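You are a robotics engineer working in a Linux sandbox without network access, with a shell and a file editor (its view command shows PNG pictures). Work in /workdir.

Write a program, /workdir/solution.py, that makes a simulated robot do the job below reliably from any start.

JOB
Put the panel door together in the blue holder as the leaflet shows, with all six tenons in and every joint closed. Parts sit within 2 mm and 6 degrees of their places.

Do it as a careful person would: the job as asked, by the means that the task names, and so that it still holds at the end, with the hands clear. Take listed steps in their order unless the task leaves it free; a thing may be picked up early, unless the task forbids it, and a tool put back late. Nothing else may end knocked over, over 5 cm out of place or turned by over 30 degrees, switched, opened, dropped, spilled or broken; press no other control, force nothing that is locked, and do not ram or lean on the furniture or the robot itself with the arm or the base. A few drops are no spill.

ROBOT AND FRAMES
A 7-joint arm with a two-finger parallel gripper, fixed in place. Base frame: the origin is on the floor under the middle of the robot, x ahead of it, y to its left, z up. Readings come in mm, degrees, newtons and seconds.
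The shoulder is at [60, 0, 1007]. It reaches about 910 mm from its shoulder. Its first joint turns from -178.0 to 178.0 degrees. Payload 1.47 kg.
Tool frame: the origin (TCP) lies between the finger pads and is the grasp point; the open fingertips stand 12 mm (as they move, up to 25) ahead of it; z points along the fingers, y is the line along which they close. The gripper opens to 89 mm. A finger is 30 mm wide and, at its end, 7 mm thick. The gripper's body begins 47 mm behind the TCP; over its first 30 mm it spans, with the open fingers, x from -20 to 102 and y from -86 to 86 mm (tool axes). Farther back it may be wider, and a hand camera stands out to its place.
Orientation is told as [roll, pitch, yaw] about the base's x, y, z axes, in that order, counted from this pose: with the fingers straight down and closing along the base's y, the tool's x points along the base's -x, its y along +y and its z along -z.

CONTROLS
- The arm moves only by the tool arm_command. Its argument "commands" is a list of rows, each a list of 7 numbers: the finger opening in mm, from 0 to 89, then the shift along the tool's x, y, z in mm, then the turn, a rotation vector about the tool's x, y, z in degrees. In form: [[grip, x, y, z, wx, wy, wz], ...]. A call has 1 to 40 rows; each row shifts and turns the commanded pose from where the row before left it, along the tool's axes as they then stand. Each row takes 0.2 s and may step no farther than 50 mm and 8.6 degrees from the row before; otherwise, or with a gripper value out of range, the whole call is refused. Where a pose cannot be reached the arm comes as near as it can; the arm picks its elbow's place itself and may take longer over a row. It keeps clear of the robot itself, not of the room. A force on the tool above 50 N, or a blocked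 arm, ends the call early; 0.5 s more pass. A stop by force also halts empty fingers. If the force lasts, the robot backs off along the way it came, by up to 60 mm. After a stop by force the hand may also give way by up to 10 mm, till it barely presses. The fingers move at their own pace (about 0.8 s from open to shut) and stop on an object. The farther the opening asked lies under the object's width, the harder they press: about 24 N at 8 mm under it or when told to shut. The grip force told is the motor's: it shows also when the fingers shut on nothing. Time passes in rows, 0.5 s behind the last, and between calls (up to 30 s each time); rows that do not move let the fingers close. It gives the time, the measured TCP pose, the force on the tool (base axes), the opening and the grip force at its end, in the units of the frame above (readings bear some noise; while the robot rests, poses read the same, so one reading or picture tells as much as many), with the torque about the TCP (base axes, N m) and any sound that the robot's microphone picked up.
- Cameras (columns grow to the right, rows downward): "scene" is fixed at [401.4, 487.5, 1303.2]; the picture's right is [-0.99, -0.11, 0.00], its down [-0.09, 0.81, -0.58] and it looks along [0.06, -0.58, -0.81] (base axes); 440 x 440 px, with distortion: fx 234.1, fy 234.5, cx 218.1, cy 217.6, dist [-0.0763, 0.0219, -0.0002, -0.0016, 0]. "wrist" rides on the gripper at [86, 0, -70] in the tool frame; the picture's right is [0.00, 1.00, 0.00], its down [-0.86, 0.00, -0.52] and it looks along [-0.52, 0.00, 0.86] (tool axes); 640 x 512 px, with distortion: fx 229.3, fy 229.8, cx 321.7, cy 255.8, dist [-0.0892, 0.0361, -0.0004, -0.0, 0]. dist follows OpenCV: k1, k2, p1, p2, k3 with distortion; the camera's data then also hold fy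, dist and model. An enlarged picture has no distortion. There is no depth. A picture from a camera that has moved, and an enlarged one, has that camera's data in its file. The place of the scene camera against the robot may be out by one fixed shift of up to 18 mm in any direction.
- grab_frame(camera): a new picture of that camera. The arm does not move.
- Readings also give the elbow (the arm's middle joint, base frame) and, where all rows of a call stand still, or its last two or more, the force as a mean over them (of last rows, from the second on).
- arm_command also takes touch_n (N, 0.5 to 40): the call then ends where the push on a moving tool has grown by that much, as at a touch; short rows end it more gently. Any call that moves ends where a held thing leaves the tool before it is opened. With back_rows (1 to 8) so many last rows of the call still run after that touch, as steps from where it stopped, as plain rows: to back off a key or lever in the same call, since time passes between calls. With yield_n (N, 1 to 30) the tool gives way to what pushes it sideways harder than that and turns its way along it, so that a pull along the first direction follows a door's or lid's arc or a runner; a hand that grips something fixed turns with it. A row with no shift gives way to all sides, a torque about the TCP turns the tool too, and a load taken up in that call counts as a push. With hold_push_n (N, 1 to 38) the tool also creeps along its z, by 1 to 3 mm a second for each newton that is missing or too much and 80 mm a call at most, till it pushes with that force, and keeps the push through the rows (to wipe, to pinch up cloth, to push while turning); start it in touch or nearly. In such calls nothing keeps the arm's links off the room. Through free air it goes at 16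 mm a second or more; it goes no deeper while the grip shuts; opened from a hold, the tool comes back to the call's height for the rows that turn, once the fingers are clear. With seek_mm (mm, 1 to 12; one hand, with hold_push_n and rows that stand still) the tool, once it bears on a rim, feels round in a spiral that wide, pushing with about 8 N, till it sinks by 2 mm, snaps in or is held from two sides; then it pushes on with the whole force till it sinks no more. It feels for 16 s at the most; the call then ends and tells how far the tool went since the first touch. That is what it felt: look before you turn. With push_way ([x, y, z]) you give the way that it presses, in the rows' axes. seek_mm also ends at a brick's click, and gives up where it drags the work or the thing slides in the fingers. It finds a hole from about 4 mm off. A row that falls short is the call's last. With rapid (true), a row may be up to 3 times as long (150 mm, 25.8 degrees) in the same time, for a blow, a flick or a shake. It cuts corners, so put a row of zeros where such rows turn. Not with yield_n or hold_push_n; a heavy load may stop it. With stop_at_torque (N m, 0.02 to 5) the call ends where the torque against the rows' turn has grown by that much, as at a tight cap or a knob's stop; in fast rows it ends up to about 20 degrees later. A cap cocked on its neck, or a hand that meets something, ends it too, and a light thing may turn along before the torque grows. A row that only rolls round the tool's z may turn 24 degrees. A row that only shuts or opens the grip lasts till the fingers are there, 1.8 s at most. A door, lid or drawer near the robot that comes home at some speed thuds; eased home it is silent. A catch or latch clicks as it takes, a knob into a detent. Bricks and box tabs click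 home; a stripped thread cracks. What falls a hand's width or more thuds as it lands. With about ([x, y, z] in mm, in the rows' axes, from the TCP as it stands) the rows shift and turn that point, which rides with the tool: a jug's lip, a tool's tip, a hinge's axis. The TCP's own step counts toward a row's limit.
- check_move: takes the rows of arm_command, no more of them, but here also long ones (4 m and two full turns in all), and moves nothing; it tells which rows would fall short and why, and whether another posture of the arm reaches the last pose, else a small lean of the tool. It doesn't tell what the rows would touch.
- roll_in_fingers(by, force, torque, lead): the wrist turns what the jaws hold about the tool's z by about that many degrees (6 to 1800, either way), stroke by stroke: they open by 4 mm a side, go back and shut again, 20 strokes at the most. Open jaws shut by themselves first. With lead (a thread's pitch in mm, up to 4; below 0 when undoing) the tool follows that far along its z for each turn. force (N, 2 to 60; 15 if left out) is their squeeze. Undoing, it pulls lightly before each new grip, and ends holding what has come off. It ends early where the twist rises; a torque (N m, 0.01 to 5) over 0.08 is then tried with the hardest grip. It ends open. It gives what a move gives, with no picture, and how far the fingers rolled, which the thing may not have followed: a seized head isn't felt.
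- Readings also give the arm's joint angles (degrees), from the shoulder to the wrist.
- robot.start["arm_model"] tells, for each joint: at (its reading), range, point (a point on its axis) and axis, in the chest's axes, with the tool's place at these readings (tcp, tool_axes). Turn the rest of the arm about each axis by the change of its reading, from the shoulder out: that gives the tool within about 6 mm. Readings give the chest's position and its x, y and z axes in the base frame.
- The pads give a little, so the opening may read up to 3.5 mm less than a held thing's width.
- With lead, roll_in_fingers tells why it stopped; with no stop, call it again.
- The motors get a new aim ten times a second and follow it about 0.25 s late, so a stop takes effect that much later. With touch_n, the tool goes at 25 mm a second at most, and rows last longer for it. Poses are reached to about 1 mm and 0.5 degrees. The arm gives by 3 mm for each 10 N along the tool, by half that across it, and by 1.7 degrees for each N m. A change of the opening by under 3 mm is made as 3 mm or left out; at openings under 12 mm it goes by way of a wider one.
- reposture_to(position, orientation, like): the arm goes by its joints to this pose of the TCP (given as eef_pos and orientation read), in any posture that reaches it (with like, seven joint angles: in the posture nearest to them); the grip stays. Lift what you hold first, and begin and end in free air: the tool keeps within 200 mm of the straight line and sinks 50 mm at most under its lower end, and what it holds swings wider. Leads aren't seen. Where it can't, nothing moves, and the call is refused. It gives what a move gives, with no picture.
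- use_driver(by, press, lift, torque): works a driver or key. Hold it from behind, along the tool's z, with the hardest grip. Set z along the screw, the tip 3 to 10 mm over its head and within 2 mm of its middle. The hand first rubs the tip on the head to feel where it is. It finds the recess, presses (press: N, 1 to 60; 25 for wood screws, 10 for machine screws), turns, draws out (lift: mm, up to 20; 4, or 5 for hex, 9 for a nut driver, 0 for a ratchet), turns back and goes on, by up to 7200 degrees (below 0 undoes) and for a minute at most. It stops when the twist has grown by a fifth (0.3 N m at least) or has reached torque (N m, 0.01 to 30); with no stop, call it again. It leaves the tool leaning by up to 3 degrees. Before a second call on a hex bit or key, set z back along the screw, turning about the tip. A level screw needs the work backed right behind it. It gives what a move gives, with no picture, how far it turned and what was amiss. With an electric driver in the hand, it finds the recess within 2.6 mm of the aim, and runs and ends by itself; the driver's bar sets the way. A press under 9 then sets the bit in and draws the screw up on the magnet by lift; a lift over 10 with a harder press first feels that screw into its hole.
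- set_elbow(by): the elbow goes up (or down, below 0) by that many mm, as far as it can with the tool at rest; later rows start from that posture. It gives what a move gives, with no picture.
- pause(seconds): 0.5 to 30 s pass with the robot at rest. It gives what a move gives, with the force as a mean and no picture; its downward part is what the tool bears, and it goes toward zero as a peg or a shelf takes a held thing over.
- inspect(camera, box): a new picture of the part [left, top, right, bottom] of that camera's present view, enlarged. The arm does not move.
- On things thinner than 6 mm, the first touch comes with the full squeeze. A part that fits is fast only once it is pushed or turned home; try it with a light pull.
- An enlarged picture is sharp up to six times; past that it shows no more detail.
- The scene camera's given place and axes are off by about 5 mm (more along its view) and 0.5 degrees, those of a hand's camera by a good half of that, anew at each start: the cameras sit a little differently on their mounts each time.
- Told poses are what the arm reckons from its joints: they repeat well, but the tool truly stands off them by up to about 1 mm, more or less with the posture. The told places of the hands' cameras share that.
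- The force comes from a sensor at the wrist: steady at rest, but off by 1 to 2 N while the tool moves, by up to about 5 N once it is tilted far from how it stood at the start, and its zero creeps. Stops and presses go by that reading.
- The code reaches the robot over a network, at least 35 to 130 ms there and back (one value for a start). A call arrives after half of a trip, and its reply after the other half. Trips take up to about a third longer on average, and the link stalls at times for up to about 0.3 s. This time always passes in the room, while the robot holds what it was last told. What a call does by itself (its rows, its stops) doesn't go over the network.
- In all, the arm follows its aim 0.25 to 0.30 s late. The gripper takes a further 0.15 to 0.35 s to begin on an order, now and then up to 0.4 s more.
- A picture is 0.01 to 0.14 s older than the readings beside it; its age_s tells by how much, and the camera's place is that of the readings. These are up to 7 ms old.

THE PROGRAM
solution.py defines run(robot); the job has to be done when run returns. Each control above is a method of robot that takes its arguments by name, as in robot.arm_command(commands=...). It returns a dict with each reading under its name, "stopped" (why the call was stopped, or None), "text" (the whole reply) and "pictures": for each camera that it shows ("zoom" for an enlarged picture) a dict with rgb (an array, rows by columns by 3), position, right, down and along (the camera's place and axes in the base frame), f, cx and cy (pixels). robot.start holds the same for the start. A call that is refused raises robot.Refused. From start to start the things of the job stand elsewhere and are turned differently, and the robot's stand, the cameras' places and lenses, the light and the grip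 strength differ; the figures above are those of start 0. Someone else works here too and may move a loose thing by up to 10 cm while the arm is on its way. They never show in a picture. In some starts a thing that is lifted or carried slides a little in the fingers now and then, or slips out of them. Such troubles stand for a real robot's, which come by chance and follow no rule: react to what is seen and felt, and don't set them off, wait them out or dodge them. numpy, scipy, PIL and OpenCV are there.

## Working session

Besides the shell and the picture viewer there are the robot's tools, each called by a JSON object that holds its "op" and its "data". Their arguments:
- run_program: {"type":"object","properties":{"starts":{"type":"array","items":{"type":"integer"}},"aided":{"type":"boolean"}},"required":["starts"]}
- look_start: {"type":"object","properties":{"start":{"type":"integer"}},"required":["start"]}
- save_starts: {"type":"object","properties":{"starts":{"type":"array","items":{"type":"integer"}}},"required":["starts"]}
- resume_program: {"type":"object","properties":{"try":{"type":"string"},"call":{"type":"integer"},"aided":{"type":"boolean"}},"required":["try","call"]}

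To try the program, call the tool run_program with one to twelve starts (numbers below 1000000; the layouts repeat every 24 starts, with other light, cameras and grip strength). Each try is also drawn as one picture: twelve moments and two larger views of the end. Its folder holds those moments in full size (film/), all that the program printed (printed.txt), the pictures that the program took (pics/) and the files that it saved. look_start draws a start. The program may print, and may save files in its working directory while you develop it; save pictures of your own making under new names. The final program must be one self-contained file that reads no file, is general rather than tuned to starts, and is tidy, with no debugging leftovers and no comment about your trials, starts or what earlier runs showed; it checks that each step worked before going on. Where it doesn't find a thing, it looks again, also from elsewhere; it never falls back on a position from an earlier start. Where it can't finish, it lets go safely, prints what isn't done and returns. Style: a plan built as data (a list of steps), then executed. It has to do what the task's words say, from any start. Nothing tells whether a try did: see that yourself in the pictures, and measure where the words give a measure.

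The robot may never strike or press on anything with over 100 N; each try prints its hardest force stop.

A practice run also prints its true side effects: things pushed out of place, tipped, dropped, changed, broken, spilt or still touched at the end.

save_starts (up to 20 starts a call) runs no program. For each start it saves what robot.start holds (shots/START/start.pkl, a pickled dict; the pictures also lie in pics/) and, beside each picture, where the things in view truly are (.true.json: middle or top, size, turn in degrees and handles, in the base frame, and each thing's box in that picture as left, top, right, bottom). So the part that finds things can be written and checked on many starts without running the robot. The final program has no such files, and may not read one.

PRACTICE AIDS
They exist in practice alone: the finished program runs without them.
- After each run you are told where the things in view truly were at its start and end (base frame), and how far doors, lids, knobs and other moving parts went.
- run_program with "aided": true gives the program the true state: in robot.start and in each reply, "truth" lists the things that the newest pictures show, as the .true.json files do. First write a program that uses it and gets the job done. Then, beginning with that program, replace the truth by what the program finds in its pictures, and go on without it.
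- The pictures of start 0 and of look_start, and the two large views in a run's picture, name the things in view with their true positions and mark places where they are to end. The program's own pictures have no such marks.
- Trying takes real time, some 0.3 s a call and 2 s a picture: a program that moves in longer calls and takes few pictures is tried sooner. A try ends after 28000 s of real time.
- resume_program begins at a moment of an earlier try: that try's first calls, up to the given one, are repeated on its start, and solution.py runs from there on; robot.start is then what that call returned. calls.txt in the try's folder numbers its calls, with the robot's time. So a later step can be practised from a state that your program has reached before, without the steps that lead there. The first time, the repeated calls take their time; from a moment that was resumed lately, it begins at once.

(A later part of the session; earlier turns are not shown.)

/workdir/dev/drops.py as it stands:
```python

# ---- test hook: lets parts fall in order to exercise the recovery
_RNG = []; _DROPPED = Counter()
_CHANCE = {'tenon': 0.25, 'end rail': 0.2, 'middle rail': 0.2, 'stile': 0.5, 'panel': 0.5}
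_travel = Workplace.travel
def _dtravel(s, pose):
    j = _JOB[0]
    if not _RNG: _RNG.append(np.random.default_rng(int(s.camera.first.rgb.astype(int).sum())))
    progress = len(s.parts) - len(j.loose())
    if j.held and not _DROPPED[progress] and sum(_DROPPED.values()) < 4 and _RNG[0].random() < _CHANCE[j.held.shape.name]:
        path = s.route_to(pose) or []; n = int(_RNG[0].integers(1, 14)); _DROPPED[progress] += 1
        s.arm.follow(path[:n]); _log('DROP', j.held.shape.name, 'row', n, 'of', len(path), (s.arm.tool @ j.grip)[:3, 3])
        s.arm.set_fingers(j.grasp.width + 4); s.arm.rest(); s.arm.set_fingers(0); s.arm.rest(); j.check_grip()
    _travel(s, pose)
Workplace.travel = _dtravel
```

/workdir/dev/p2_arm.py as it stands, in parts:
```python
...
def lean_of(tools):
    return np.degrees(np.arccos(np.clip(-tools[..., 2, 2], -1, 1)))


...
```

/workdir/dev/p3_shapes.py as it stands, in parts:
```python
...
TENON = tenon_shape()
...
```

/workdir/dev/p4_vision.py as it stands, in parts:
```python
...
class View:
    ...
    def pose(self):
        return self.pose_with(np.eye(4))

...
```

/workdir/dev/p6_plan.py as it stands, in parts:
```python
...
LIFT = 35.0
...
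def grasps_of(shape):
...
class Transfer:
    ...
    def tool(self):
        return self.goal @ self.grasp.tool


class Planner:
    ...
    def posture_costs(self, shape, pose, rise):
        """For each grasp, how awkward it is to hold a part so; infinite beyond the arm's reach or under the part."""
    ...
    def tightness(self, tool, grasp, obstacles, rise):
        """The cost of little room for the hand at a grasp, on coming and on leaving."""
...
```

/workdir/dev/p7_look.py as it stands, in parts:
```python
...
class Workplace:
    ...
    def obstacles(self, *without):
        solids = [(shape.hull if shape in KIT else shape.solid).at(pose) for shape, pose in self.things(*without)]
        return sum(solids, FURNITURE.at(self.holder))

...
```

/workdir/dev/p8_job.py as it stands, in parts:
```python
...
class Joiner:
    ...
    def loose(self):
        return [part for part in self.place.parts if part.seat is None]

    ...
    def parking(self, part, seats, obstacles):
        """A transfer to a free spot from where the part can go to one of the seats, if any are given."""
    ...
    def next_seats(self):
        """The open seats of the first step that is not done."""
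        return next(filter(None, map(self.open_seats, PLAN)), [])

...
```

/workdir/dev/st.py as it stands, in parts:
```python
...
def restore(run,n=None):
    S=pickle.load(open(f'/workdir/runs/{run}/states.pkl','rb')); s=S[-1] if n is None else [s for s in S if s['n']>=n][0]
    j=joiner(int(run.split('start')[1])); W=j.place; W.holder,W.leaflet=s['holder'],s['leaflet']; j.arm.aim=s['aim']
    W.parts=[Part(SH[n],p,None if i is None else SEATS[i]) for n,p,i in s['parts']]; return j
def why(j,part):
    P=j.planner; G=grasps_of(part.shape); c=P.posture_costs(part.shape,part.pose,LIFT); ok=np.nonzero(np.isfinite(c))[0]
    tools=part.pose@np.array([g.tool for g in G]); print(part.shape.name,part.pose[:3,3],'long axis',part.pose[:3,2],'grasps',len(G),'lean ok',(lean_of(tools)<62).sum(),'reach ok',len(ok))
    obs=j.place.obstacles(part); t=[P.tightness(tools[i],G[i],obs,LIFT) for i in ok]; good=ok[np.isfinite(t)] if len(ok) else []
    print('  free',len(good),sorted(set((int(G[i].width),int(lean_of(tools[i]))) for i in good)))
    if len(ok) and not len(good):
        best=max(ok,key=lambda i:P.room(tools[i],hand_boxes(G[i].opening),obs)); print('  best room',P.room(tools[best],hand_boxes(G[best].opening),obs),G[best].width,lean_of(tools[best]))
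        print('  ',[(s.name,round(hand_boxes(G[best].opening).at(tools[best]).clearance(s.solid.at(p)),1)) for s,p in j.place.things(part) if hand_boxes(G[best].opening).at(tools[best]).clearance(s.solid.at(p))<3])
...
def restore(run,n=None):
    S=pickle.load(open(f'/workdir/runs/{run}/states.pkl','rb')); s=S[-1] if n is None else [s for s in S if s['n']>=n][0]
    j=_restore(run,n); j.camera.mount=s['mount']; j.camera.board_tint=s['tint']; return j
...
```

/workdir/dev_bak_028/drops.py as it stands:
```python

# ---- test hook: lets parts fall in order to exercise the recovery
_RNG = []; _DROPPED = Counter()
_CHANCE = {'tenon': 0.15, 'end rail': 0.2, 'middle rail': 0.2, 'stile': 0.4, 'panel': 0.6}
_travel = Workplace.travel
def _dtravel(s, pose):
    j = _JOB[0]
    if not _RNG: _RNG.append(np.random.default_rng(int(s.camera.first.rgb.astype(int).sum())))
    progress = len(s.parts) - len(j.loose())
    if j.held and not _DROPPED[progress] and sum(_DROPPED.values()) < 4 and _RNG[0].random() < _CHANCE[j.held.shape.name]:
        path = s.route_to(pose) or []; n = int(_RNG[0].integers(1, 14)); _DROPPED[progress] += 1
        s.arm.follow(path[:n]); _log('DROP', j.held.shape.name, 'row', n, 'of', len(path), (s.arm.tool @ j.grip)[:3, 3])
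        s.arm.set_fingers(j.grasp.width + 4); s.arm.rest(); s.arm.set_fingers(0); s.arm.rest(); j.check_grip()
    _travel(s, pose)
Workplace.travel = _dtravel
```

```bash
cd /workdir/dev; export PYTHONPATH=.:$PYTHONPATH; grep -n "restings\|RESTING" p*.py | head; cat > /tmp/x.py <<'E'
from st import *
import cProfile,pstats
j=restore('029_start107',177); p=[p for p in j.loose() if p.shape is TENON and abs(p.pose[2,2])<.5][0]; obs=j.place.obstacles(p); why(j,p)
pr=cProfile.Profile(); pr.enable(); print(j.parking(p,j.next_seats(),obs)); pr.disable(); pstats.Stats(pr).sort_stats('cumtime').print_stats(14)
G=grasps_of(TENON); c=j.planner.posture_costs(TENON,p.pose,LIFT)
for i in np.flatnonzero(np.isfinite(c)):
    t=p.pose@G[i].tool
    if j.planner.tightness(t,G[i],obs,LIFT)<np.inf: print(G[i].width,lean_of(t).round(),G[i].tool[:3,2].round(2),G[i].contact.round(),G[i].firm)
E
timeout 550 python /tmp/x.py 2>&1 | cut -c1-150 | grep -v "^$" | head -60
```

```text
p3_shapes.py:48:    def restings(self):
p3_shapes.py:51:        for way in RESTING + [spin(X * 180) @ way for way in RESTING]:
p3_shapes.py:57:RESTING = [np.eye(4), spin(Y * 90), spin(X * 90)]
p5_find.py:143:        for resting in [*RESTING, None] if len(seeds) else ():
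p8_job.py:92:        for resting in sorted(shape.restings, key=lambda way: np.abs(way[2, :3]) @ shape.half > TRAVEL_HEIGHT):
tenon [561.03 273.13 753.2 ] long axis [ 0.84 -0.54  0.  ] grasps 5366 lean ok 620 reach ok 62
  free 26 [(20, 0), (20, 14), (20, 15), (20, 29), (36, 0), (36, 14), (36, 15), (36, 30)]
None
         12224512 function calls in 25.517 seconds
   Ordered by: cumulative time
   List reduced from 152 to 14 due to restriction <14>
   ncalls  tottime  percall  cumtime  percall filename:lineno(function)
        1    0.015    0.015   25.517   25.517 /workdir/dev/p8_job.py:108(parking)
       84    0.263    0.003   25.012    0.298 /workdir/dev/p6_plan.py:158(transfer)
     5525    0.083    0.000   13.732    0.002 /workdir/dev/p6_plan.py:147(tightness)
    23555    0.123    0.000   11.646    0.000 /workdir/dev/p6_plan.py:128(room)
     1140    1.207    0.001   10.747    0.009 /workdir/dev/p6_plan.py:132(posture_costs)
    25409    1.919    0.000    5.957    0.000 /workdir/dev/p1_geom.py:123(clearance)
    23555    0.312    0.000    5.075    0.000 /workdir/dev/p2_arm.py:90(forearm)
   186168    4.810    0.000    4.810    0.000 {built-in method numpy.array}
     1140    0.047    0.000    3.694    0.003 /workdir/dev/p6_plan.py:125(reaches)
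      150    0.000    0.000    2.835    0.019 {built-in method builtins.any}
       24    0.000    0.000    2.810    0.117 /workdir/dev/p8_job.py:105(fits)
       72    0.000    0.000    2.810    0.039 /workdir/dev/p8_job.py:106(<genexpr>)
       48    0.020    0.000    2.810    0.059 /workdir/dev/p8_job.py:74(fitting)
20.0 15.0 [ 0.    0.97 -0.26] [  0.  -2. -13.] False
20.0 15.0 [ 0.    0.97 -0.26] [ 0. -2.  5.] False
20.0 15.0 [ 0.    0.97 -0.26] [ 0. -3.  1.] False
20.0 0.0 [ 0.  1. -0.] [ 0. -2. -6.] False
20.0 0.0 [ 0.  1. -0.] [ 0. -1. -4.] False
20.0 0.0 [ 0.  1. -0.] [ 0. -2.  8.] False
20.0 0.0 [ 0.  1. -0.] [  0.  -1. -14.] False
20.0 0.0 [ 0.  1. -0.] [ 0. -2. 14.] False
20.0 15.0 [0.   0.97 0.26] [ 0. -2. 13.] False
20.0 15.0 [0.   0.97 0.26] [ 0. -3. -1.] False
20.0 15.0 [0.   0.97 0.26] [ 0. -2. -5.] False
20.0 0.0 [0. 1. 0.] [ 0. -2. -8.] False
20.0 0.0 [0. 1. 0.] [ 0. -1.  3.] False
20.0 0.0 [0. 1. 0.] [ 0. -2. 14.] False
20.0 0.0 [0. 1. 0.] [ 0. -2.  7.] False
20.0 15.0 [ 0.    0.97 -0.26] [ 0. -2.  5.] False
20.0 15.0 [ 0.    0.97 -0.26] [  0.  -2. -13.] False
20.0 15.0 [ 0.    0.97 -0.26] [ 0. -3.  1.] False
20.0 30.0 [ 0.    0.87 -0.5 ] [ 0. -2.  9.] False
20.0 30.0 [ 0.    0.87 -0.5 ] [  0.  -2. -11.] False
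36.0 0.0 [0. 1. 0.] [ 0. -2.  0.] False
36.0 0.0 [0. 1. 0.] [-5. -2.  0.] False
36.0 0.0 [0. 1. 0.] [ 5. -2.  0.] False
36.0 15.0 [-0.26  0.97  0.  ] [-4. -2.  0.] False
36.0 30.0 [-0.5   0.87  0.  ] [-1. -2.  0.] False
36.0 15.0 [0.26 0.97 0.  ] [ 4. -2.  0.] False
```

```bash
cd /workdir/dev; ls; wc -l p[0-9]_*.py; cat build.sh
```

```text
b1.py
b2.py
b3.py
base0.py
build.sh
c1.py
col.py
debug.py
drops.py
e1.py
e2.py
e3.py
ed.py
hand_overlay.py
kin0.py
lg.sh
m1.py
mont.py
mounts.pkl
mounts2.pkl
off.py
ov.py
p1_geom.py
p2_arm.py
p3_shapes.py
p4_vision.py
p5_find.py
p6_plan.py
p7_look.py
p8_job.py
pushes.py
st.py
t1.py
t10.py
t11.py
t12.py
t13.py
t14.py
t2.py
t3.py
t4.py
t5.py
t6.py
t7.py
t8.py
t9.py
tb.py
truth.py
v1.py
v2.py
v3.py
v4.py
v5.py
v6.py
x1.py
   154 p1_geom.py
   221 p2_arm.py
   144 p3_shapes.py
   248 p4_vision.py
   174 p5_find.py
   249 p6_plan.py
   403 p7_look.py
   469 p8_job.py
  2062 total
#!/bin/bash
cd /workdir/dev; cat p[0-9]_*.py > ../solution.py
if [ "$1" != final ]; then cat debug.py >> ../solution.py; fi
if [ "$1" = drops ]; then cat drops.py >> ../solution.py; fi
python -m pyflakes ../solution.py 2>/dev/null | head; python -m py_compile ../solution.py && wc -l ../solution.py
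```

```bash
cd /workdir/dev; cat -n p6_plan.py
```

```text
     1	# ---------------------------------------------------------------- planning grasps and routes
     2	
     3	# In the holder's frame: the table, and the room beyond its end that the hand keeps out of.
     4	FURNITURE = Boxes.spanning((-460, 1500, -280, 700, -80, TABLE_TOP), (-1500, -515, -190, 700, -80, 135))
     5	OVER_THE_TABLE = Boxes.spanning((-420, 520, -250, 330, TABLE_TOP, 300))
     6	# Where the fingertips may come on each kind of part; the least area for a firm grip, and one that makes it sure.
     7	HOLDS = {
     8	    STILE: ([X * x for x in (0, 25, -25, 50, -50)], 250, 800),
     9	    END_RAIL: ([Z * z for z in (46, -46, 34, -34, 20, -20)], 200, 850),
    10	    MIDDLE_RAIL: ([Z * z for z in (46, -46, 34, -34, 20, -20)], 200, 850),
    11	    PANEL: ([np.array([x, 0, z]) for x in (0, 30, -30) for z in (46, -46, 60, -60)], 250, 850),
    12	    TENON: ([np.array([x, 0, z]) for x in (0, 4, -4) for z in (9, -9, 5, -5)], 140, 340),
    13	}
    14	# A tenon that lies flat can only be pinched with the fingertips' corners, at these places.
    15	PINCHES = {TENON: [np.array([0, y, z]) for y in (3, -3) for z in (10, -10)]}
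    16	PAD = np.array([(x, 0, -z) for x in np.arange(-14, 15, 2) for z in np.arange(3, 37, 2)], float)
    17	FINGER_ROOM = 11.0
    18	STAND_OFF = 55.0
    19	LIFT = 35.0
    20	# A part enters its seat from this far above; it may have slid in the fingers, so it is looked at higher up.
    21	ENTRY, HOVER = 8.0, 40.0
    22	
    23	
    24	def raised(poses, height):
    25	    return shift(Z * height) @ poses
    26	
    27	
    28	def backed(tools, length=STAND_OFF):
    29	    return tools @ shift(-Z * length)
    30	
    31	
    32	@dataclass
    33	class Grasp:
    34	    """The tool's pose and the middle of the contact, both in the part's frame."""
    35	    tool: np.ndarray
    36	    contact: np.ndarray
    37	    width: float
    38	    firm: bool
    39	    cost: float
    40	
    41	    @property
    42	    def opening(self):
    43	        return self.width + FINGER_ROOM
    44	
    45	
    46	@cache
    47	def grasps_of(shape):
    48	    holds, firm_area, sure_area = HOLDS[shape]
    49	    thin, _, long = np.argsort(shape.half)
    50	    grasps = []
    51	    for axis, side, turn in itertools.product(np.flatnonzero(shape.half < 25), (1, -1), range(0, 360, 15)):
    52	        width, closing = 2 * shape.half[axis], np.eye(3)[axis] * side
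    53	        approach = carry(spin(closing * turn), np.eye(3)[thin if axis == long else long])
    54	        axes = np.c_[np.cross(closing, approach), closing, approach]
    55	        tips = [(hold + approach * bite, firm_area) for hold in holds for bite in (-9, -6, -3, 0, 3, 6, 10, 14)]
    56	        tips += [(pinch + axes[:, 0] * corner, 10) for pinch in PINCHES.get(shape, ()) for corner in (0, 15, -15)]
    57	        for tip, least_area in {(tuple(tip * (closing == 0)), area) for tip, area in tips}:
    58	            pad = carry(frame(axes, tip), PAD)
    59	            pad = pad[shape.hull.contain(pad)]
    60	            area, tool = 4 * len(pad), backed(frame(axes, tip), fingertip(width))
    61	            if area > least_area and (HAND_BODY + HAND_CAMERA).at(tool).clearance(shape.hull) > 6:
    62	                cost = 3 * max(0, 1 - area / sure_area) + 0.1 * area / sure_area + 0.8 * (axis != thin)
    63	                grasps.append(Grasp(tool, pad.mean(0), width, area > firm_area and axis != long, cost))
    64	    return grasps
    65	
    66	
    67	@dataclass
    68	class Scoop:
    69	    """A grasp of a lying part that begins askew, with one fingertip under an edge.
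    70	
    71	    The path holds the tool's poses in the part's frame as it lies: before the edge, at the edge,
    72	    and then swinging the part up about its far edge until it lies flat between the pads.
    73	    """
    74	    grasp: Grasp
    75	    opening: float
    76	    path: np.ndarray
    77	
    78	
    79	@cache
    80	def scoops_of(shape):
    81	    """The ways to scoop up a flat part, those with the deepest bite first."""
    82	    scoops, width = [], 2 * shape.half[1]
    83	    for bite, skew, aside, inward, up, side in itertools.product(
    84	            (22, 16, 11, 7, 4.5), range(10, 56, 5), (0, 25, -25), (Z, -Z, X, -X), (Y, -Y), (1, -1)):
    85	        along = np.cross(up, inward)
    86	        near, far = (inward * shape.half * end - up * width / 2 + along * aside for end in (-1, 1))
    87	        axes = np.c_[along * side, up * side, inward]
    88	        tool = backed(frame(axes, near + inward * bite + up * width / 2), fingertip(width))
    89	        opening = (width + 6.5 + bite * np.sin(np.radians(skew))) / np.cos(np.radians(skew))
    90	        pinch = shift(near) @ spin(along * skew) @ shift(up * (opening - width) / 2 - near) @ tool
    91	        swing = [shift(far - near + carry(spin(along * turn), near - far)) @ pinch
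    92	                 for turn in np.linspace(0, skew, 6)[1:]]
    93	        path = [shift(inward * -(bite + 8)) @ pinch, shift(inward * 4) @ pinch, *swing]
    94	        scoops.append(Scoop(Grasp(tool, near + inward * bite / 2 + up * width / 2, width, True, 0), opening,
    95	                            np.array(path)))
    96	    return scoops
    97	
    98	
    99	def touching(spot, yaw, lean):
   100	    """The tool's pose in which the lowest edge of the closed fingertips rests on a spot."""
   101	    tool = tool_pose(spot, yaw, lean)
   102	    ends = carry(tool, [(x, y, fingertip(0)) for x, y in oblong(-15, 15, -7, 7)])
   103	    return shift(spot - ends[ends[:, 2] < ends[:, 2].min() + 0.5].mean(0)) @ tool
   104	
   105	
   106	@dataclass
   107	class Transfer:
   108	    """A way to bring a part to a goal: the grasp, and the part's pose at the goal."""
   109	    grasp: Grasp
   110	    goal: np.ndarray
   111	    cost: float
   112	
   113	    @property
   114	    def tool(self):
   115	        return self.goal @ self.grasp.tool
   116	
   117	
   118	class Planner:
   119	    """Finds poses and paths that the arm can reach and that keep clear of given obstacles."""
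   120	
   121	    def __init__(self, kinematics):
   122	        self.kinematics = kinematics
   123	        self.tried = []
   124	
   125	    def reaches(self, tools):
   126	        return (self.kinematics.overreach(tools) == 0) & (np.abs(self.kinematics.twist(tools)) < 135)
   127	
   128	    def room(self, tool, carried, obstacles):
   129	        """The clearance of the arm's end, with the boxes that ride on the tool."""
   130	        return (carried.at(tool) + self.kinematics.forearm(tool)).clearance(obstacles)
   131	
   132	    def posture_costs(self, shape, pose, rise):
   133	        """For each grasp, how awkward it is to hold a part so; infinite beyond the arm's reach or under the part."""
   134	        grasps, floor = grasps_of(shape), shape.hull.at(pose).corners()[:, 2].min()
   135	        tools = pose @ np.array([grasp.tool for grasp in grasps])
   136	        levers = np.linalg.norm(np.array([grasp.contact for grasp in grasps]) @ pose[:2, :3].T, axis=1)
   137	        costs = ((lean_of(tools) / 35) ** 2 + levers * shape.half.prod() / 1e6
   138	                 + np.abs(self.kinematics.twist(tools)) / 600)
   139	        within = self.reaches(np.array([tools, raised(tools, rise), backed(tools)])).all(0)
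   140	        tips = tools[:, 2, 3] + tools[:, 2, 2] * 24 - np.abs(tools[:, 2, 0]) * 15
   141	        return np.where(within & (lean_of(tools) < 62) & (tips > floor), costs, np.inf)
   142	
   143	    def attempts(self, pose):
   144	        """The tool's poses in which a part has been gone for before, though it is still there."""
   145	        return [tool for place, tool in self.tried if np.linalg.norm(place - pose[:3, 3]) < 5]
   146	
   147	    def tightness(self, tool, grasp, obstacles, rise):
   148	        """The cost of little room for the hand at a grasp, on coming and on leaving."""
   149	        opened, closed = hand_boxes(grasp.opening), hand_boxes(grasp.width)
   150	        room = np.inf
   151	        for stop, hand in [(tool, opened + closed), (backed(tool, STAND_OFF / 2), opened), (backed(tool), opened),
   152	                           (raised(tool, rise / 2), closed), (raised(tool, rise), closed)]:
   153	            room = min(room, self.room(stop, hand, obstacles))
   154	            if room < (1.5 if grasp.firm else 0.5):
   155	                return np.inf
   156	        return 0.3 * max(0, 7 - room)
   157	
   158	    def transfer(self, shape, pose, goals, rise, obstacles):
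   159	        """The best transfer of a part to one of the goals, which it enters from `rise` above; or None."""
   160	        grasps = grasps_of(shape)
   161	        goals = [goal @ turn for goal in goals for turn in shape.symmetries]
   162	        tools = pose @ np.array([grasp.tool for grasp in grasps])
   163	        failures = sum(np.abs((tools - tool) * (50, 50, 50, 1)).max((1, 2)) < 15 for tool in self.attempts(pose))
   164	        costs = (np.array([grasp.cost + 2 * (not grasp.firm) for grasp in grasps])
   165	                 + self.posture_costs(shape, pose, LIFT) / 2 + failures
   166	                 + np.array([self.posture_costs(shape, goal, rise) for goal in goals]))
   167	        best, picks = Transfer(None, None, np.inf), {}
   168	        for i, j in zip(*np.unravel_index(np.argsort(costs, axis=None), costs.shape)):
   169	            if costs[i, j] >= best.cost - 0.05:
   170	                break
   171	            if j not in picks:
   172	                picks[j] = self.tightness(tools[j], grasps[j], obstacles, LIFT)
   173	            cost = costs[i, j] + picks[j]
   174	            if cost < best.cost:
   175	                cost += self.tightness(goals[i] @ grasps[j].tool, grasps[j], obstacles, rise)
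   176	            if cost < best.cost:
   177	                best = Transfer(grasps[j], goals[i], cost)
   178	        return best if best.grasp else None
   179	
   180	    def scoops(self, shape, pose, obstacles):
   181	        """Yields the ways in which a lying panel can be scooped up, the best first."""
   182	        scoops = scoops_of(shape) if shape is PANEL else []
   183	        paths = pose @ np.array([[backed(scoop.path[0]), *scoop.path, raised(scoop.path[-1], 0)]
   184	                                 for scoop in scoops]).reshape(-1, 9, 4, 4)
   185	        paths[:, -1] = raised(paths[:, -1], LIFT)
   186	        for index in np.flatnonzero(self.reaches(paths).all(1) & (lean_of(paths[:, 0]) < 62)):
   187	            hand = hand_boxes(scoops[index].opening)
   188	            if all(self.room(stop, hand, obstacles) > 0.2 for stop in paths[index, [2, 1, 0, 3, 5, 7, 8]]):
   189	                yield scoops[index]
   190	
   191	    def can_take(self, shape, pose, obstacles):
   192	        """Whether several grasps have room on a part."""
   193	        grasps, costs = grasps_of(shape), self.posture_costs(shape, pose, LIFT)
   194	        return sum(self.tightness(pose @ grasps[i].tool, grasps[i], obstacles, LIFT) < np.inf
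   195	                   for i in np.flatnonzero(np.isfinite(costs))[::3]) >= 3
   196	
   197	    def fingertips_behind(self, hull, way):
   198	        """Yields poses of the closed fingertips close behind a part's middle, the lowest and plainest first."""
   199	        hand, middle = hand_boxes(0), hull.poses[0, :3, 3]
   200	        heights = np.arange(hull.corners()[:, 2].min() + 2, middle[2] + 5, 10)[:2]
   201	        for height, lean, twist in itertools.product(heights, (0, 20, -20, 35, -35, 45, -45), (90, -90, 0, 180)):
   202	            tool = touching(np.r_[middle[:2], height], heading(way) + twist, np.cross(Z, way)[:2] * lean)
   203	            tools = (shift(-way * back) @ tool for back in itertools.count(10, 3))
   204	            yield next(tool for tool in tools if hand.at(tool).clearance(hull) > 2)
   205	
   206	    def pushes(self, shape, pose, obstacles, table):
   207	        """Yields where the fingertips can be set and how they can push a part from there, the shortest way first."""
   208	        hand, body = hand_boxes(0), shape.hull.grown(-2)
   209	        for length, turn in itertools.product((20, 35, 60, 90, 130, 180, 240, 310, 390), range(0, 360, 30)):
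   210	            way = carry(spin(Z * (heading(pose[:3, np.argmin(np.abs(pose[2, :3]))]) + turn)), X)
   211	            stops = np.array([shift(way * along) for along in np.linspace(0, length, length // 10 + 1)])
   212	            if not table.contain([pose[:3, 3] + way * length])[0] or body.at(*stops[1:] @ pose).clearance(obstacles) < 0:
   213	                continue
   214	            for tool in self.fingertips_behind(shape.hull.at(pose), way):
   215	                path = np.array([raised(tool, LIFT), *stops @ tool, raised(stops[-1] @ tool, LIFT)])
   216	                if self.reaches(path).all() and all(self.room(stop, hand, obstacles) > 0.5 for stop in path):
   217	                    yield tool, way * length
   218	                    break
   219	
   220	    def within_reach(self, pose):
   221	        """The pose, brought towards the robot or away from it until the arm can take it."""
   222	        inward = unit((self.kinematics.shoulder - pose[:3, 3]) * (1, 1, 0))
   223	        too_far = self.kinematics.overreach(pose) > 0
   224	        for _ in range(60):
   225	            if self.kinematics.overreach(pose) == 0:
   226	                break
   227	            pose = shift(inward * (6 if too_far else -6)) @ pose
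   228	        return pose
   229	
   230	    def route(self, start, end, carried, obstacles, least_height):
   231	        """The lowest path from one pose to another that keeps well clear, or None."""
   232	        def clear(poses, margin):
   233	            return all(self.room(pose, carried, obstacles) >= margin for pose in poses)
   234	
   235	        rooms = np.array([self.room(pose, carried, obstacles) for pose in (start, end)])
   236	        for (margin, snug), rise in itertools.product(((24, 6), (24, 2.5), (10, 2.5), (8, 0.5)), range(0, 330, 20)):
   237	            leaving, coming = np.minimum(rooms - 0.5, snug)
   238	            height = max(min(start[2, 3], end[2, 3]), least_height) + rise
   239	            first, last = (self.within_reach(raised(pose, max(0, height - pose[2, 3]))) for pose in (start, end))
   240	            if not clear([first, last], margin):
   241	                continue
   242	            across = [self.within_reach(pose) for pose in self.kinematics.sweep(first, last)]
   243	            finely = [pose for pair in zip([first] + across, across) for pose in straight(*pair, 18)]
   244	            if (clear(straight(start, first, 10), leaving) and clear(straight(last, end, 10), coming)
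   245	                    and clear(finely, margin)):
   246	                return straight(start, first) + across + straight(last, end)
   247	        return None
   248	
   249	
```

```bash
cd /workdir/dev; cat -n p8_job.py
```

```text
     1	# ---------------------------------------------------------------- the plan
     2	
     3	@dataclass(eq=False)
     4	class Seat:
     5	    """Where a part belongs in the holder's frame, how deep it slides in, and where it enters.
     6	
     7	    A part with a drop is let go that far above its seat, which leaves room for a deeper grip.
     8	    One that sticks higher than its slack is drawn out again, instead of being pressed home.
     9	    On the way in it stops at some depths, is wiggled there if it bears, and may bear with a given push.
    10	    """
    11	    shape: Shape
    12	    pose: np.ndarray
    13	    depth: float
    14	    mouths: list
    15	    drop: float = 0.0
    16	    slack: float = 9.5
    17	    stops: tuple = (3.5, 7.5)
    18	    wiggles: tuple = (1.0, 1.8, 2.6)
    19	    push: float = 6.0
    20	
    21	
    22	@dataclass
    23	class Step:
    24	    title: str
    25	    seats: list
    26	
    27	
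    28	JOINTS = (-JOINT_SPACING, 0, JOINT_SPACING)
    29	PLAN = [
    30	    Step("lower stile into the holder",
    31	         [Seat(STILE, shift(0, 0, 20), 17.5, [(x, 0, 12) for x in (-150, 150)], slack=3.5)]),
    32	    Step("three tenons into the lower stile",
    33	         [Seat(TENON, shift(x, 0, 39.5), 18.5, [(x, 0, 40)], 5) for x in JOINTS]),
    34	    Step("three rails onto the tenons, grooves inward",
    35	         [Seat(END_RAIL if x else MIDDLE_RAIL, shift(x, 0, 102.5) @ spin(Z * 180 * (x > 0)), 17.5, [(x, 0, 48)])
    36	          for x in JOINTS]),
    37	    Step("two panels down the grooves",
    38	         [Seat(PANEL, shift(x, 0, 101.5), 132.5, [(x + side, 0, 165) for side in (-70, 70)],
    39	               slack=12, stops=(3, 6, 9, 13), wiggles=(), push=1.5) for x in (-75, 75)]),
    40	    Step("three tenons into the rails",
    41	         [Seat(TENON, shift(x, 0, 164.5), 18.5, [(x, 0, 165)], 6) for x in JOINTS]),
    42	    Step("upper stile onto the tenons",
    43	         [Seat(STILE, shift(0, 0, 185) @ spin(X * 180), 17.5, [(x, 0, 172) for x in (-150, 150)])]),
    44	]
    45	
    46	
    47	# ---------------------------------------------------------------- doing the job
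    48	
    49	SEATING_TOLERANCE = 1.5
    50	# Sideways shifts of the aim, along and through the door, for one attempt after another.
    51	PROBES = [(0, 0), (0, 0), (1.7, 0), (-1.7, 0), (0, 1.2), (0, -1.2),
    52	          (1.7, 1.2), (-1.7, -1.2), (1.7, -1.2), (-1.7, 1.2), (3.4, 0), (-3.4, 0)]
    53	SIDEWAYS_STIFFNESS = 6.0
    54	MOST_SETBACKS = 7
    55	
    56	
    57	class Joiner:
    58	    """Carries out the plan, one part after another."""
    59	
    60	    def __init__(self, robot):
    61	        self.arm = Arm(robot)
    62	        self.place = Workplace(self.arm)
    63	        self.camera, self.planner = self.place.camera, self.place.planner
    64	        self.held = self.grasp = self.grip = None
    65	        self.closed_up = False
    66	        self.troubles = (Setback, robot.Refused, ValueError, cv2.error)
    67	
    68	    def open_seats(self, step):
    69	        return [seat for seat in step.seats if all(part.seat is not seat for part in self.place.parts)]
    70	
    71	    def loose(self):
    72	        return [part for part in self.place.parts if part.seat is None]
    73	
    74	    def fitting(self, shape, pose, seat, obstacles):
    75	        """The best transfer of a part to a seat, or None."""
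    76	        if seat.shape is not shape:
    77	            return None
    78	        goal = raised(self.place.holder @ seat.pose, seat.drop)
    79	        return self.planner.transfer(shape, pose, [goal], seat.depth + ENTRY - seat.drop, obstacles)
    80	
    81	    def free_spots(self, part, obstacles, tallest=np.inf):
    82	        """Free places on the board for a part, each as the poses that it could take there; the best first."""
    83	        shape, holder = part.shape, self.place.holder
    84	        standing = Boxes(*(values[obstacles.corners()[:, 2].reshape(-1, 8).max(1) > holder[2, 3] - 5]
    85	                           for values in (obstacles.poses, obstacles.halves)))
    86	        if shape is PANEL:
    87	            slots = [holder @ slot for slot in PANEL_SLOTS if not standing.contain(carry(holder @ slot, [Z]))[0]]
    88	            yield slots
    89	            yield [raised(slot, shape.half[0] - shape.half[2]) @ spin(Y * 90) for slot in slots]
    90	            return
    91	        # A stile that lies flat can only be turned over by standing it on its end, which comes last.
    92	        for resting in sorted(shape.restings, key=lambda way: np.abs(way[2, :3]) @ shape.half > TRAVEL_HEIGHT):
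    93	            height = BOARD_TOP + np.abs(resting[2, :3]) @ shape.half
    94	            if height > tallest / 2:
    95	                continue
    96	            poses = [holder @ shift(x, y, height) @ spin(Z * yaw) @ resting
    97	                     for x in range(-360, 361, 40) for y in range(-200, 81, 20) for yaw in (0, 90)]
    98	            rooms = [shape.hull.at(pose).clearance(standing + part.hull, 45)
    99	                     - np.linalg.norm(pose[:2, 3] - self.arm.kinematics.shoulder[:2]) / 100 for pose in poses]
   100	            for index in np.argsort(rooms)[::-1][:12:2]:
   101	                turned = [frame((spin(Z * turn) @ poses[index])[:3, :3], poses[index][:3, 3])
   102	                          for turn in range(0, 360, 45)]
   103	                yield [pose for pose in turned if shape.hull.at(pose).clearance(standing) > 8]
   104	
   105	    def fits(self, part, seats, obstacles):
   106	        return any(self.fitting(part.shape, part.pose, seat, obstacles) for seat in seats)
   107	
   108	    def parking(self, part, seats, obstacles):
   109	        """A transfer to a free spot from where the part can go to one of the seats, if any are given."""
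   110	        shape = part.shape
   111	        for goals in self.free_spots(part, obstacles, np.inf if seats else TRAVEL_HEIGHT):
   112	            while goals and (transfer := self.planner.transfer(shape, part.pose, goals, LIFT, obstacles)):
   113	                if not seats or self.fits(Part(shape, transfer.goal), seats, obstacles):
   114	                    return transfer
   115	                goals = [goal for goal in goals
   116	                         if not any(np.allclose(goal @ turn, transfer.goal) for turn in shape.symmetries)]
   117	        return None
   118	
   119	    def scooping(self, part, obstacles):
   120	        """A way to scoop up a lying panel and a free place to stand it in from straight above, or None."""
   121	        for scoop in self.planner.scoops(part.shape, part.pose, obstacles):
   122	            grasp = scoop.grasp
   123	            goals = [goal @ turn for goals in self.free_spots(part, obstacles) for goal in goals
   124	                     for turn in part.shape.symmetries if lean_of(goal @ turn @ grasp.tool) < 5]
   125	            for goal in sorted(goals, key=lambda goal: abs(self.arm.kinematics.twist(goal @ grasp.tool))):
   126	                if (self.planner.reaches(raised(goal @ grasp.tool, LIFT))
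   127	                        and self.planner.tightness(goal @ grasp.tool, grasp, obstacles, LIFT) < np.inf):
   128	                    return scoop, goal
   129	        return None
   130	
   131	    def rescue(self, part, seats, obstacles):
   132	        """What to do with a part that no plain grasp brings on, as a function to call; or None."""
   133	        if scooping := self.scooping(part, obstacles):
   134	            return partial(self.scoop_up, part, *scooping)
   135	        for tool, way in self.planner.pushes(part.shape, part.pose, obstacles, OVER_THE_TABLE.at(self.place.holder)):
   136	            pushed = Part(part.shape, shift(way) @ part.pose)
   137	            if self.scooping(pushed, obstacles) or (self.planner.can_take(part.shape, pushed.pose, obstacles) and (
   138	                    self.fits(pushed, seats, obstacles) or self.parking(pushed, seats, obstacles))):
   139	                return partial(self.push, part, tool, way)
   140	        return None
   141	
   142	    def advance(self, seats):
   143	        """Fits one part into one of the seats, or moves a part so that this becomes possible."""
   144	        def urgency(pair):
   145	            return len(self.planner.attempts(parts[pair[0]].pose)), -costs[pair]
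   146	
   147	        parts = [part for part in self.loose() if any(seat.shape is part.shape for seat in seats)]
   148	        if not parts:
   149	            raise Setback(f"no {seats[0].shape.name} is in sight")
   150	        transfers = [[self.fitting(part.shape, part.pose, seat, self.place.obstacles(part)) for seat in seats]
   151	                     for part in parts]
   152	        costs = np.array([[transfer.cost if transfer else np.inf for transfer in row] for row in transfers])
   153	        # Awkward parts and awkward seats go first, while there is most room; spare parts that stand upright may wait.
   154	        spare = len(parts) > len(seats)
   155	        fallen = [spare and abs(part.pose[2, 2]) < 0.9 for part in parts]
   156	        for_parts = [(i, row.argmin()) for i, row in enumerate(costs)]
   157	        for_seats = [(column.argmin(), j) for j, column in enumerate(costs.T) if np.isfinite(column).any()]
   158	        urgent = [(i, j) for i, j in for_parts if fallen[i] or not spare] + for_seats
   159	        for i, j in dict.fromkeys(sorted(urgent, key=urgency) + for_parts):
   160	            part, obstacles = parts[i], self.place.obstacles(parts[i])
   161	            if transfers[i][j]:
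   162	                return self.fit_part(part, transfers[i][j], seats[j])
   163	            if transfer := self.parking(part, seats, obstacles):
   164	                return self.park(part, transfer)
   165	            if fallen[i] and (rescue := self.rescue(part, seats, obstacles)):
   166	                return rescue()
   167	        self.make_way(parts, seats)
   168	
   169	    def make_way(self, parts, seats):
   170	        """Gets one of the parts out of an awkward place, or moves a neighbour that hems it in."""
   171	        def parks_neighbour(helps):
   172	            for part, other in itertools.product(parts, self.loose()):
   173	                if (other is not part and part.hull.clearance(other.hull, 150) < 150
   174	                        and helps(part, seats, self.place.obstacles(part, other))
   175	                        and (transfer := self.parking(other, (), self.place.obstacles(other)))):
   176	                    self.park(other, transfer)
   177	                    return True
   178	            return False
   179	
   180	        if parks_neighbour(self.fits):
   181	            return
   182	        for part in parts:
   183	            if rescue := self.rescue(part, seats, self.place.obstacles(part)):
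   184	                return rescue()
   185	        if not parks_neighbour(self.rescue):
   186	            raise Setback(f"no {parts[0].shape.name} can be taken as it lies")
   187	
   188	    def push(self, part, tool, way):
   189	        """Feels for the ground behind a part with the closed fingertips, and pushes the part along."""
   190	        self.arm.opening = 0.0
   191	        self.place.travel(raised(tool, LIFT))
   192	        self.place.parts.remove(part)
   193	        self.arm.move(raised(tool, -3), 3, touch_n=3)
   194	        start = raised(self.arm.aim, 1.5)
   195	        self.arm.follow([start] * 2 + straight(start, shift(way + unit(way) * 4) @ start, 5), touch_n=10)
   196	        self.arm.move(raised(shift(unit(way) * -4) @ self.arm.aim, LIFT), 10)
   197	        raise Setback(f"the {part.shape.name} had to be pushed to where it can be taken")
   198	
   199	    def prepare(self, part, grasp):
   200	        self.arm.opening = grasp.opening
   201	        self.planner.tried.append((part.pose[:3, 3], part.pose @ grasp.tool))
   202	
   203	    def fit_part(self, part, transfer, seat):
   204	        self.prepare(part, transfer.grasp)
   205	        goal = self.place.measure_seat(seat, transfer.tool) @ raised(transfer.goal, -seat.drop)
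   206	        self.pick(part, transfer.grasp)
   207	        felt = self.insert(goal, seat, 12)
   208	        seen = self.release(goal, (0.7, 0.7, 3, 0.7, 0.4, 0.7))[2, 3] - goal[2, 3]
   209	        part.pose, part.seat = goal, seat
   210	        if max(felt - seat.drop, seen) > SEATING_TOLERANCE:
   211	            self.press_home(part)
   212	
   213	    def park(self, part, transfer):
   214	        self.prepare(part, transfer.grasp)
   215	        self.pick(part, transfer.grasp)
   216	        self.set_down(transfer.goal)
   217	        if part.shape is STILE:
   218	            self.place.tell_mortises(part)
   219	
   220	    def scoop_up(self, part, scoop, goal):
   221	        """Pinches a lying panel at a free edge, swings it up, and stands it in its rack."""
   222	        self.arm.opening = scoop.opening
   223	        self.place.examine(part, scoop.path[0], scoop.grasp.contact)
   224	        # The lower fingertip may brush the ground, so that it surely gets under the edge.
   225	        before, pinch, *swing = raised(part.pose @ scoop.path, -1.5)
   226	        self.place.parts.remove(part)
   227	        self.arm.move(before, 10, touch_n=4)
   228	        self.arm.move(pinch, 5, touch_n=10)
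   229	        self.arm.set_fingers(0)
   230	        part.pose = goal
   231	        self.take(part, scoop.grasp, inverse(scoop.grasp.tool), swing + [raised(swing[-1], LIFT)])
   232	        self.measure_grip(knocked=True)
   233	        self.set_down(goal)
   234	
   235	    def set_down(self, goal):
   236	        part, pose = self.held, inverse(self.place.holder) @ goal
   237	        self.insert(goal, Seat(part.shape, pose, 22 if part.shape is PANEL else 13, [pose[:3, 3]], slack=np.inf), 4)
   238	        part.pose = levelled(self.release(goal, leeway(part.shape, 1.5)))
   239	
   240	    def pick(self, part, grasp):
   241	        self.place.examine(part, grasp.tool, grasp.contact)
   242	        tool = part.pose @ grasp.tool
   243	        self.place.parts.remove(part)
   244	        self.arm.move(backed(tool, STAND_OFF - 8))
   245	        self.arm.move(tool, 10, touch_n=5)
   246	        if distance(self.arm.tool, tool)[0] < 3:
   247	            self.arm.set_fingers(0)
   248	        if abs(self.arm.gap - grasp.width) > 3:
   249	            self.let_go(grasp.opening)
   250	            raise Setback(f"the {part.shape.name} was missed")
   251	        # The pads centre the part and square it; along them it stays as it stood.
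   252	        slide = difference(self.arm.tool, tool) * (1, 0, 1, 0, 1, 0)
   253	        bottom = part.hull.corners()[:, 2].min()
   254	        leaning = [other.hull.corners()[:, 2].max() for other in self.loose() if part.hull.clearance(other.hull) < 1.5]
   255	        top = self.planner.within_reach(raised(self.arm.aim, max(leaning, default=bottom) - bottom + LIFT))
   256	        self.take(part, grasp, nudge(slide) @ inverse(grasp.tool), straight(self.arm.aim, top, 10))
   257	
   258	    def take(self, part, grasp, grip, lift):
   259	        """Notes how a part sits in the closed fingers, and lifts it."""
   260	        self.held, self.grasp, self.grip = part, grasp, grip
   261	        self.place.load = part.shape.hull.at(grip)
   262	        self.arm.follow(lift, touch_n=15)
   263	        self.check_grip()
   264	
   265	    def check_grip(self):
   266	        if self.arm.gap < self.grasp.width - 3:
   267	            name = self.held.shape.name
   268	            self.held, self.place.load = None, Boxes()
   269	            raise Setback(f"the {name} slipped out of the fingers")
   270	
   271	    def fit_held(self, pose, knocked):
   272	        """Fits the held part in new views, beginning near the pose that it is thought to have."""
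   273	        def fits(guesses):
   274	            starts = [axes @ nudge((aside, 0, 0, 0, turn, 0)) @ inverse(axes) @ pose for aside, _, turn, *_ in guesses]
   275	            return [(fit_edges(shape, raised(start, -down), views, spread, axes=axes), doubt)
   276	                    for start, (_, down, _, spread, doubt) in zip(starts, guesses)]
   277	
   278	        def best(choices):
   279	            return max(choices, key=lambda choice: choice[0].merit - choice[1])[0]
   280	
   281	        shape, closing = self.held.shape, self.arm.tool[:3, 1]
   282	        contact = carry(pose, self.grasp.contact)
   283	        views = [self.camera.zoom(np.r_[[contact], np.clip(
   284	            shape.hull.at(pose).corners(), contact - (70, 70, 140), contact + 70)])]
   285	        if shape is PANEL:
   286	            corners = carry(pose, CORNERS[CORNERS[:, 1] > 0] * shape.half * (1, 0, 1))
   287	            views += [self.camera.zoom(around(corner, 5))
   288	                      for corner in corners[views[0].sees(corners, shape.hull.grown(-2).at(pose))]]
   289	        level = unit(np.cross(closing, Z))
   290	        axes = frame(np.c_[level, closing, np.cross(level, closing)], contact)
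   291	        choices = fits([(0, 0, 0, (0.5, 0.5, 2.5, 0.4, 0.2, 0.3), 0), (0, 12, 0, (0.5, 0.5, 4, 0.4, 0.2, 0.3), 0.1)])
   292	        # A panel is seen edge-on, which hardly tells a small turn from a slide.
   293	        turned = knocked or shape is not PANEL
   294	        if turned:
   295	            choices += fits([(0, 0, 0, (3, 0.5, 3, 0.4, 3, 0.3), 0.03 if knocked else 0.08)])
   296	        if best(choices).merit < 1:
   297	            choices += fits([(aside, down, turn, (4, 0.5, 4, 0.4, 3 if turned else 0.3, 0.3), 0.2)
   298	                             for aside in (0, 14, -14) for down in (0, 11, 22, 33)
   299	                             for turn in ((0, 11, -11) if turned else (0,))])
   300	        return best(choices)
   301	
   302	    def measure_grip(self, knocked):
   303	        """Finds how the part sits in the fingers: it may have slid, or have been turned."""
   304	        for _ in range(2):
   305	            self.check_grip()
   306	            pose = self.arm.tool @ self.grip
   307	            fit = self.fit_held(pose, knocked)
   308	            if fit.support > 0.5:
   309	                self.grip = inverse(self.arm.tool) @ fit.pose
   310	                self.place.load = self.held.shape.hull.at(self.grip)
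   311	            if distance(pose, fit.pose)[0] < 8:
   312	                break
   313	
   314	    def above(self, goal):
   315	        return (self.arm.tool @ self.grip - goal)[2, 3]
   316	
   317	    def lower(self, height, force):
   318	        """Lowers the held part by that much, unless it bears before; tells whether it got there."""
   319	        end = raised(self.arm.aim, -height)
   320	        arrived = self.arm.follow(straight(self.arm.aim, end, 3) + [end] * 2, touch_n=force)
   321	        self.check_grip()
   322	        return arrived
   323	
   324	    def wiggle(self, radius):
   325	        """Moves the held part once round a level circle."""
   326	        middle = self.arm.aim
   327	        self.arm.follow([shift(carry(spin(Z * turn), X * radius)) @ middle for turn in range(0, 361, 30)]
   328	                        + [middle] * 3)
   329	
   330	    def enters(self, goal, seat):
   331	        """Works the part's end into the mouth in short steps; tells whether it went in."""
   332	        def caught(firmly):
   333	            push, twist = (self.arm.force - force)[2], (self.arm.torque - torque) @ self.arm.tool[:3, 1]
   334	            # A part that is caught at one end would swing in the fingers long before it pushes hard.
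   335	            return push > firmly or (push > 1.5 and abs(twist) > 0.1)
   336	
   337	        force, torque = self.arm.force, self.arm.torque
   338	        for inside in seat.stops:
   339	            if not self.lower(self.above(goal) - seat.depth + inside, 10):
   340	                return False
   341	            for radius in seat.wiggles:
   342	                if caught(2.5):
   343	                    self.wiggle(radius)
   344	            if caught(seat.push):
   345	                return False
   346	            aside = (self.arm.force - force) * (1, 1, 0)
   347	            if np.linalg.norm(aside) > 3:
   348	                self.arm.follow([shift(aside / SIDEWAYS_STIFFNESS) @ self.arm.aim] * 3)
   349	        return True
   350	
   351	    def insert(self, goal, seat, force):
   352	        """Slides the held part in, feeling about if it meets the rim; returns how far it stays above its goal."""
   353	        def over(pose, height):
   354	            return raised(pose, seat.depth + height) @ inverse(self.grip)
   355	
   356	        self.place.travel(self.planner.within_reach(over(goal, HOVER)))
   357	        for attempt, probe in enumerate(PROBES):
   358	            self.measure_grip(knocked=attempt > 0)
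   359	            aim = shift(self.place.holder[:3, :2] @ probe) @ goal
   360	            if self.arm.settle_at(over(aim, 3), carry(self.place.holder, seat.mouths)) and self.enters(goal, seat):
   361	                self.lower(self.above(goal) - (seat.drop or -2 - force / 2), force)
   362	                if self.above(goal) < seat.slack:
   363	                    return self.above(goal)
   364	            self.arm.follow(straight(self.arm.aim, over(aim, ENTRY), 10)
   365	                            + [self.planner.within_reach(over(aim, HOVER / 2))] * 2)
   366	            self.arm.resync()
   367	        raise Setback(f"the {self.held.shape.name} does not go in")
   368	
   369	    def let_go(self, opening):
   370	        self.arm.set_fingers(opening)
   371	        self.held, self.place.load = None, Boxes()
   372	        self.arm.move(backed(self.arm.aim), 15)
   373	
   374	    def release(self, goal, spread):
   375	        """Lets go of the part and checks that it stays; returns its pose as seen."""
   376	        part = self.held
   377	        self.let_go(self.grasp.opening)
   378	        view = self.camera.zoom(around(carry(goal, self.grasp.contact), min(part.shape.half.max() + 10, 65)))
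   379	        fit = fit_edges(part.shape, goal, [view], spread, self.place.screens().grown(-0.3))
   380	        if fit.support < 0.55:
   381	            raise Setback(f"the {part.shape.name} did not stay in place")
   382	        self.place.parts.append(part)
   383	        return fit.pose
   384	
   385	    def press_home(self, part):
   386	        """Presses a part down with the closed fingertips, and feels whether it is in its seat."""
   387	        self.arm.opening = 0.0
   388	        spots = [(x, 0, 0) for x in JOINTS] if part.shape is STILE else [(0, 0, 0)]
   389	        along = self.place.holder[:3, 0]
   390	        for spot in self.place.nearest_first(carry(part.pose, spots) + Z * part.shape.half[2]):
   391	            tools = [touching(spot, heading(along) + side, along[:2] * lean)
   392	                     for lean in range(0, 31, 10) for side in (0, 180)]
   393	            tool = next((tool for tool in tools if self.planner.reaches(raised(tool, 25))), tools[-1])
   394	            self.place.travel(raised(tool, 25))
   395	            self.arm.move(raised(tool, -14), 3, touch_n=20)
   396	            above = (self.arm.tool - tool)[2, 3]
   397	            self.arm.move(raised(tool, 25 + max(0, above)), 15)
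   398	            if above > 2 * SEATING_TOLERANCE:
   399	                part.pose, part.seat = raised(part.pose, above), None
   400	                raise Setback(f"the {part.shape.name} does not go home")
   401	
   402	    def free_hand(self):
   403	        """Puts a part that is still held back where it came from, or else straight down."""
   404	        try:
   405	            self.arm.rest()
   406	            self.check_grip()
   407	            part = self.held
   408	            self.set_down(part.pose)
   409	            self.place.parts.remove(part)
   410	        except self.troubles as setback:
   411	            print(f"Setback: {setback}.")
   412	            if self.held:
   413	                self.arm.move(raised(self.arm.aim, -300), 5, touch_n=4)
   414	                self.let_go(self.grasp.opening)
   415	
   416	    def next_seats(self):
   417	        """The open seats of the first step that is not done."""
   418	        return next(filter(None, map(self.open_seats, PLAN)), [])
   419	
   420	    def take_stock(self):
   421	        """Looks over the table; a part that turns out to be in an open seat counts as fitted."""
   422	        seats = self.next_seats() if self.place.holder is not None else []
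   423	        self.place.take_stock([(seat.shape, [seat.pose]) for seat in seats])
   424	        for seat, part in itertools.product(seats, self.loose()):
   425	            for turn in part.shape.symmetries if part.shape is seat.shape else ():
   426	                goal = self.place.holder @ seat.pose @ turn
   427	                if np.all(np.less(distance(goal, part.pose), (2.5, 4))):
   428	                    part.pose, part.seat = goal, seat
   429	
   430	    def close_up(self):
   431	        """Presses the joints shut and looks the door over."""
   432	        self.press_home(next(part for part in self.place.parts if part.seat is PLAN[-1].seats[0]))
   433	        self.closed_up = True
   434	        if self.place.forget_moved(self.place.parts, self.place.wide_views(STATIONS[1:4])):
   435	            raise Setback("a part has left the door")
   436	
   437	    def work(self):
   438	        """Does the steps in their order, taking stock anew after each setback; returns what is not done."""
   439	        setbacks, stale = Counter(), True
   440	        while self.next_seats() or not self.closed_up:
   441	            try:
   442	                if stale:
   443	                    self.take_stock()
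   444	                stale = False
   445	                if self.next_seats():
   446	                    self.advance(self.next_seats())
   447	                else:
   448	                    self.close_up()
   449	            except self.troubles as setback:
   450	                print(f"Setback: {setback}.")
   451	                if self.held:
   452	                    self.free_hand()
   453	                stale, fitted = True, [part for part in self.place.parts if part.seat]
   454	                setbacks[len(fitted)] += 1
   455	                if setbacks[len(fitted)] > MOST_SETBACKS:
   456	                    break
   457	                if setbacks[len(fitted)] % 3 == 0:
   458	                    # What is believed about the loose parts may be wrong, so they are all sought anew.
   459	                    self.place.parts = fitted
   460	        self.arm.move(self.planner.within_reach(raised(self.arm.aim, 40)), touch_n=10)
   461	        return [step.title for step in PLAN if self.open_seats(step)] + ["closing the joints"] * (not self.closed_up)
   462	
   463	
   464	def run(robot):
   465	    undone = Joiner(robot).work()
   466	    for title in undone:
   467	        print(f"Not done: {title}.")
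   468	    if not undone:
   469	        print("The door is put together.")
```

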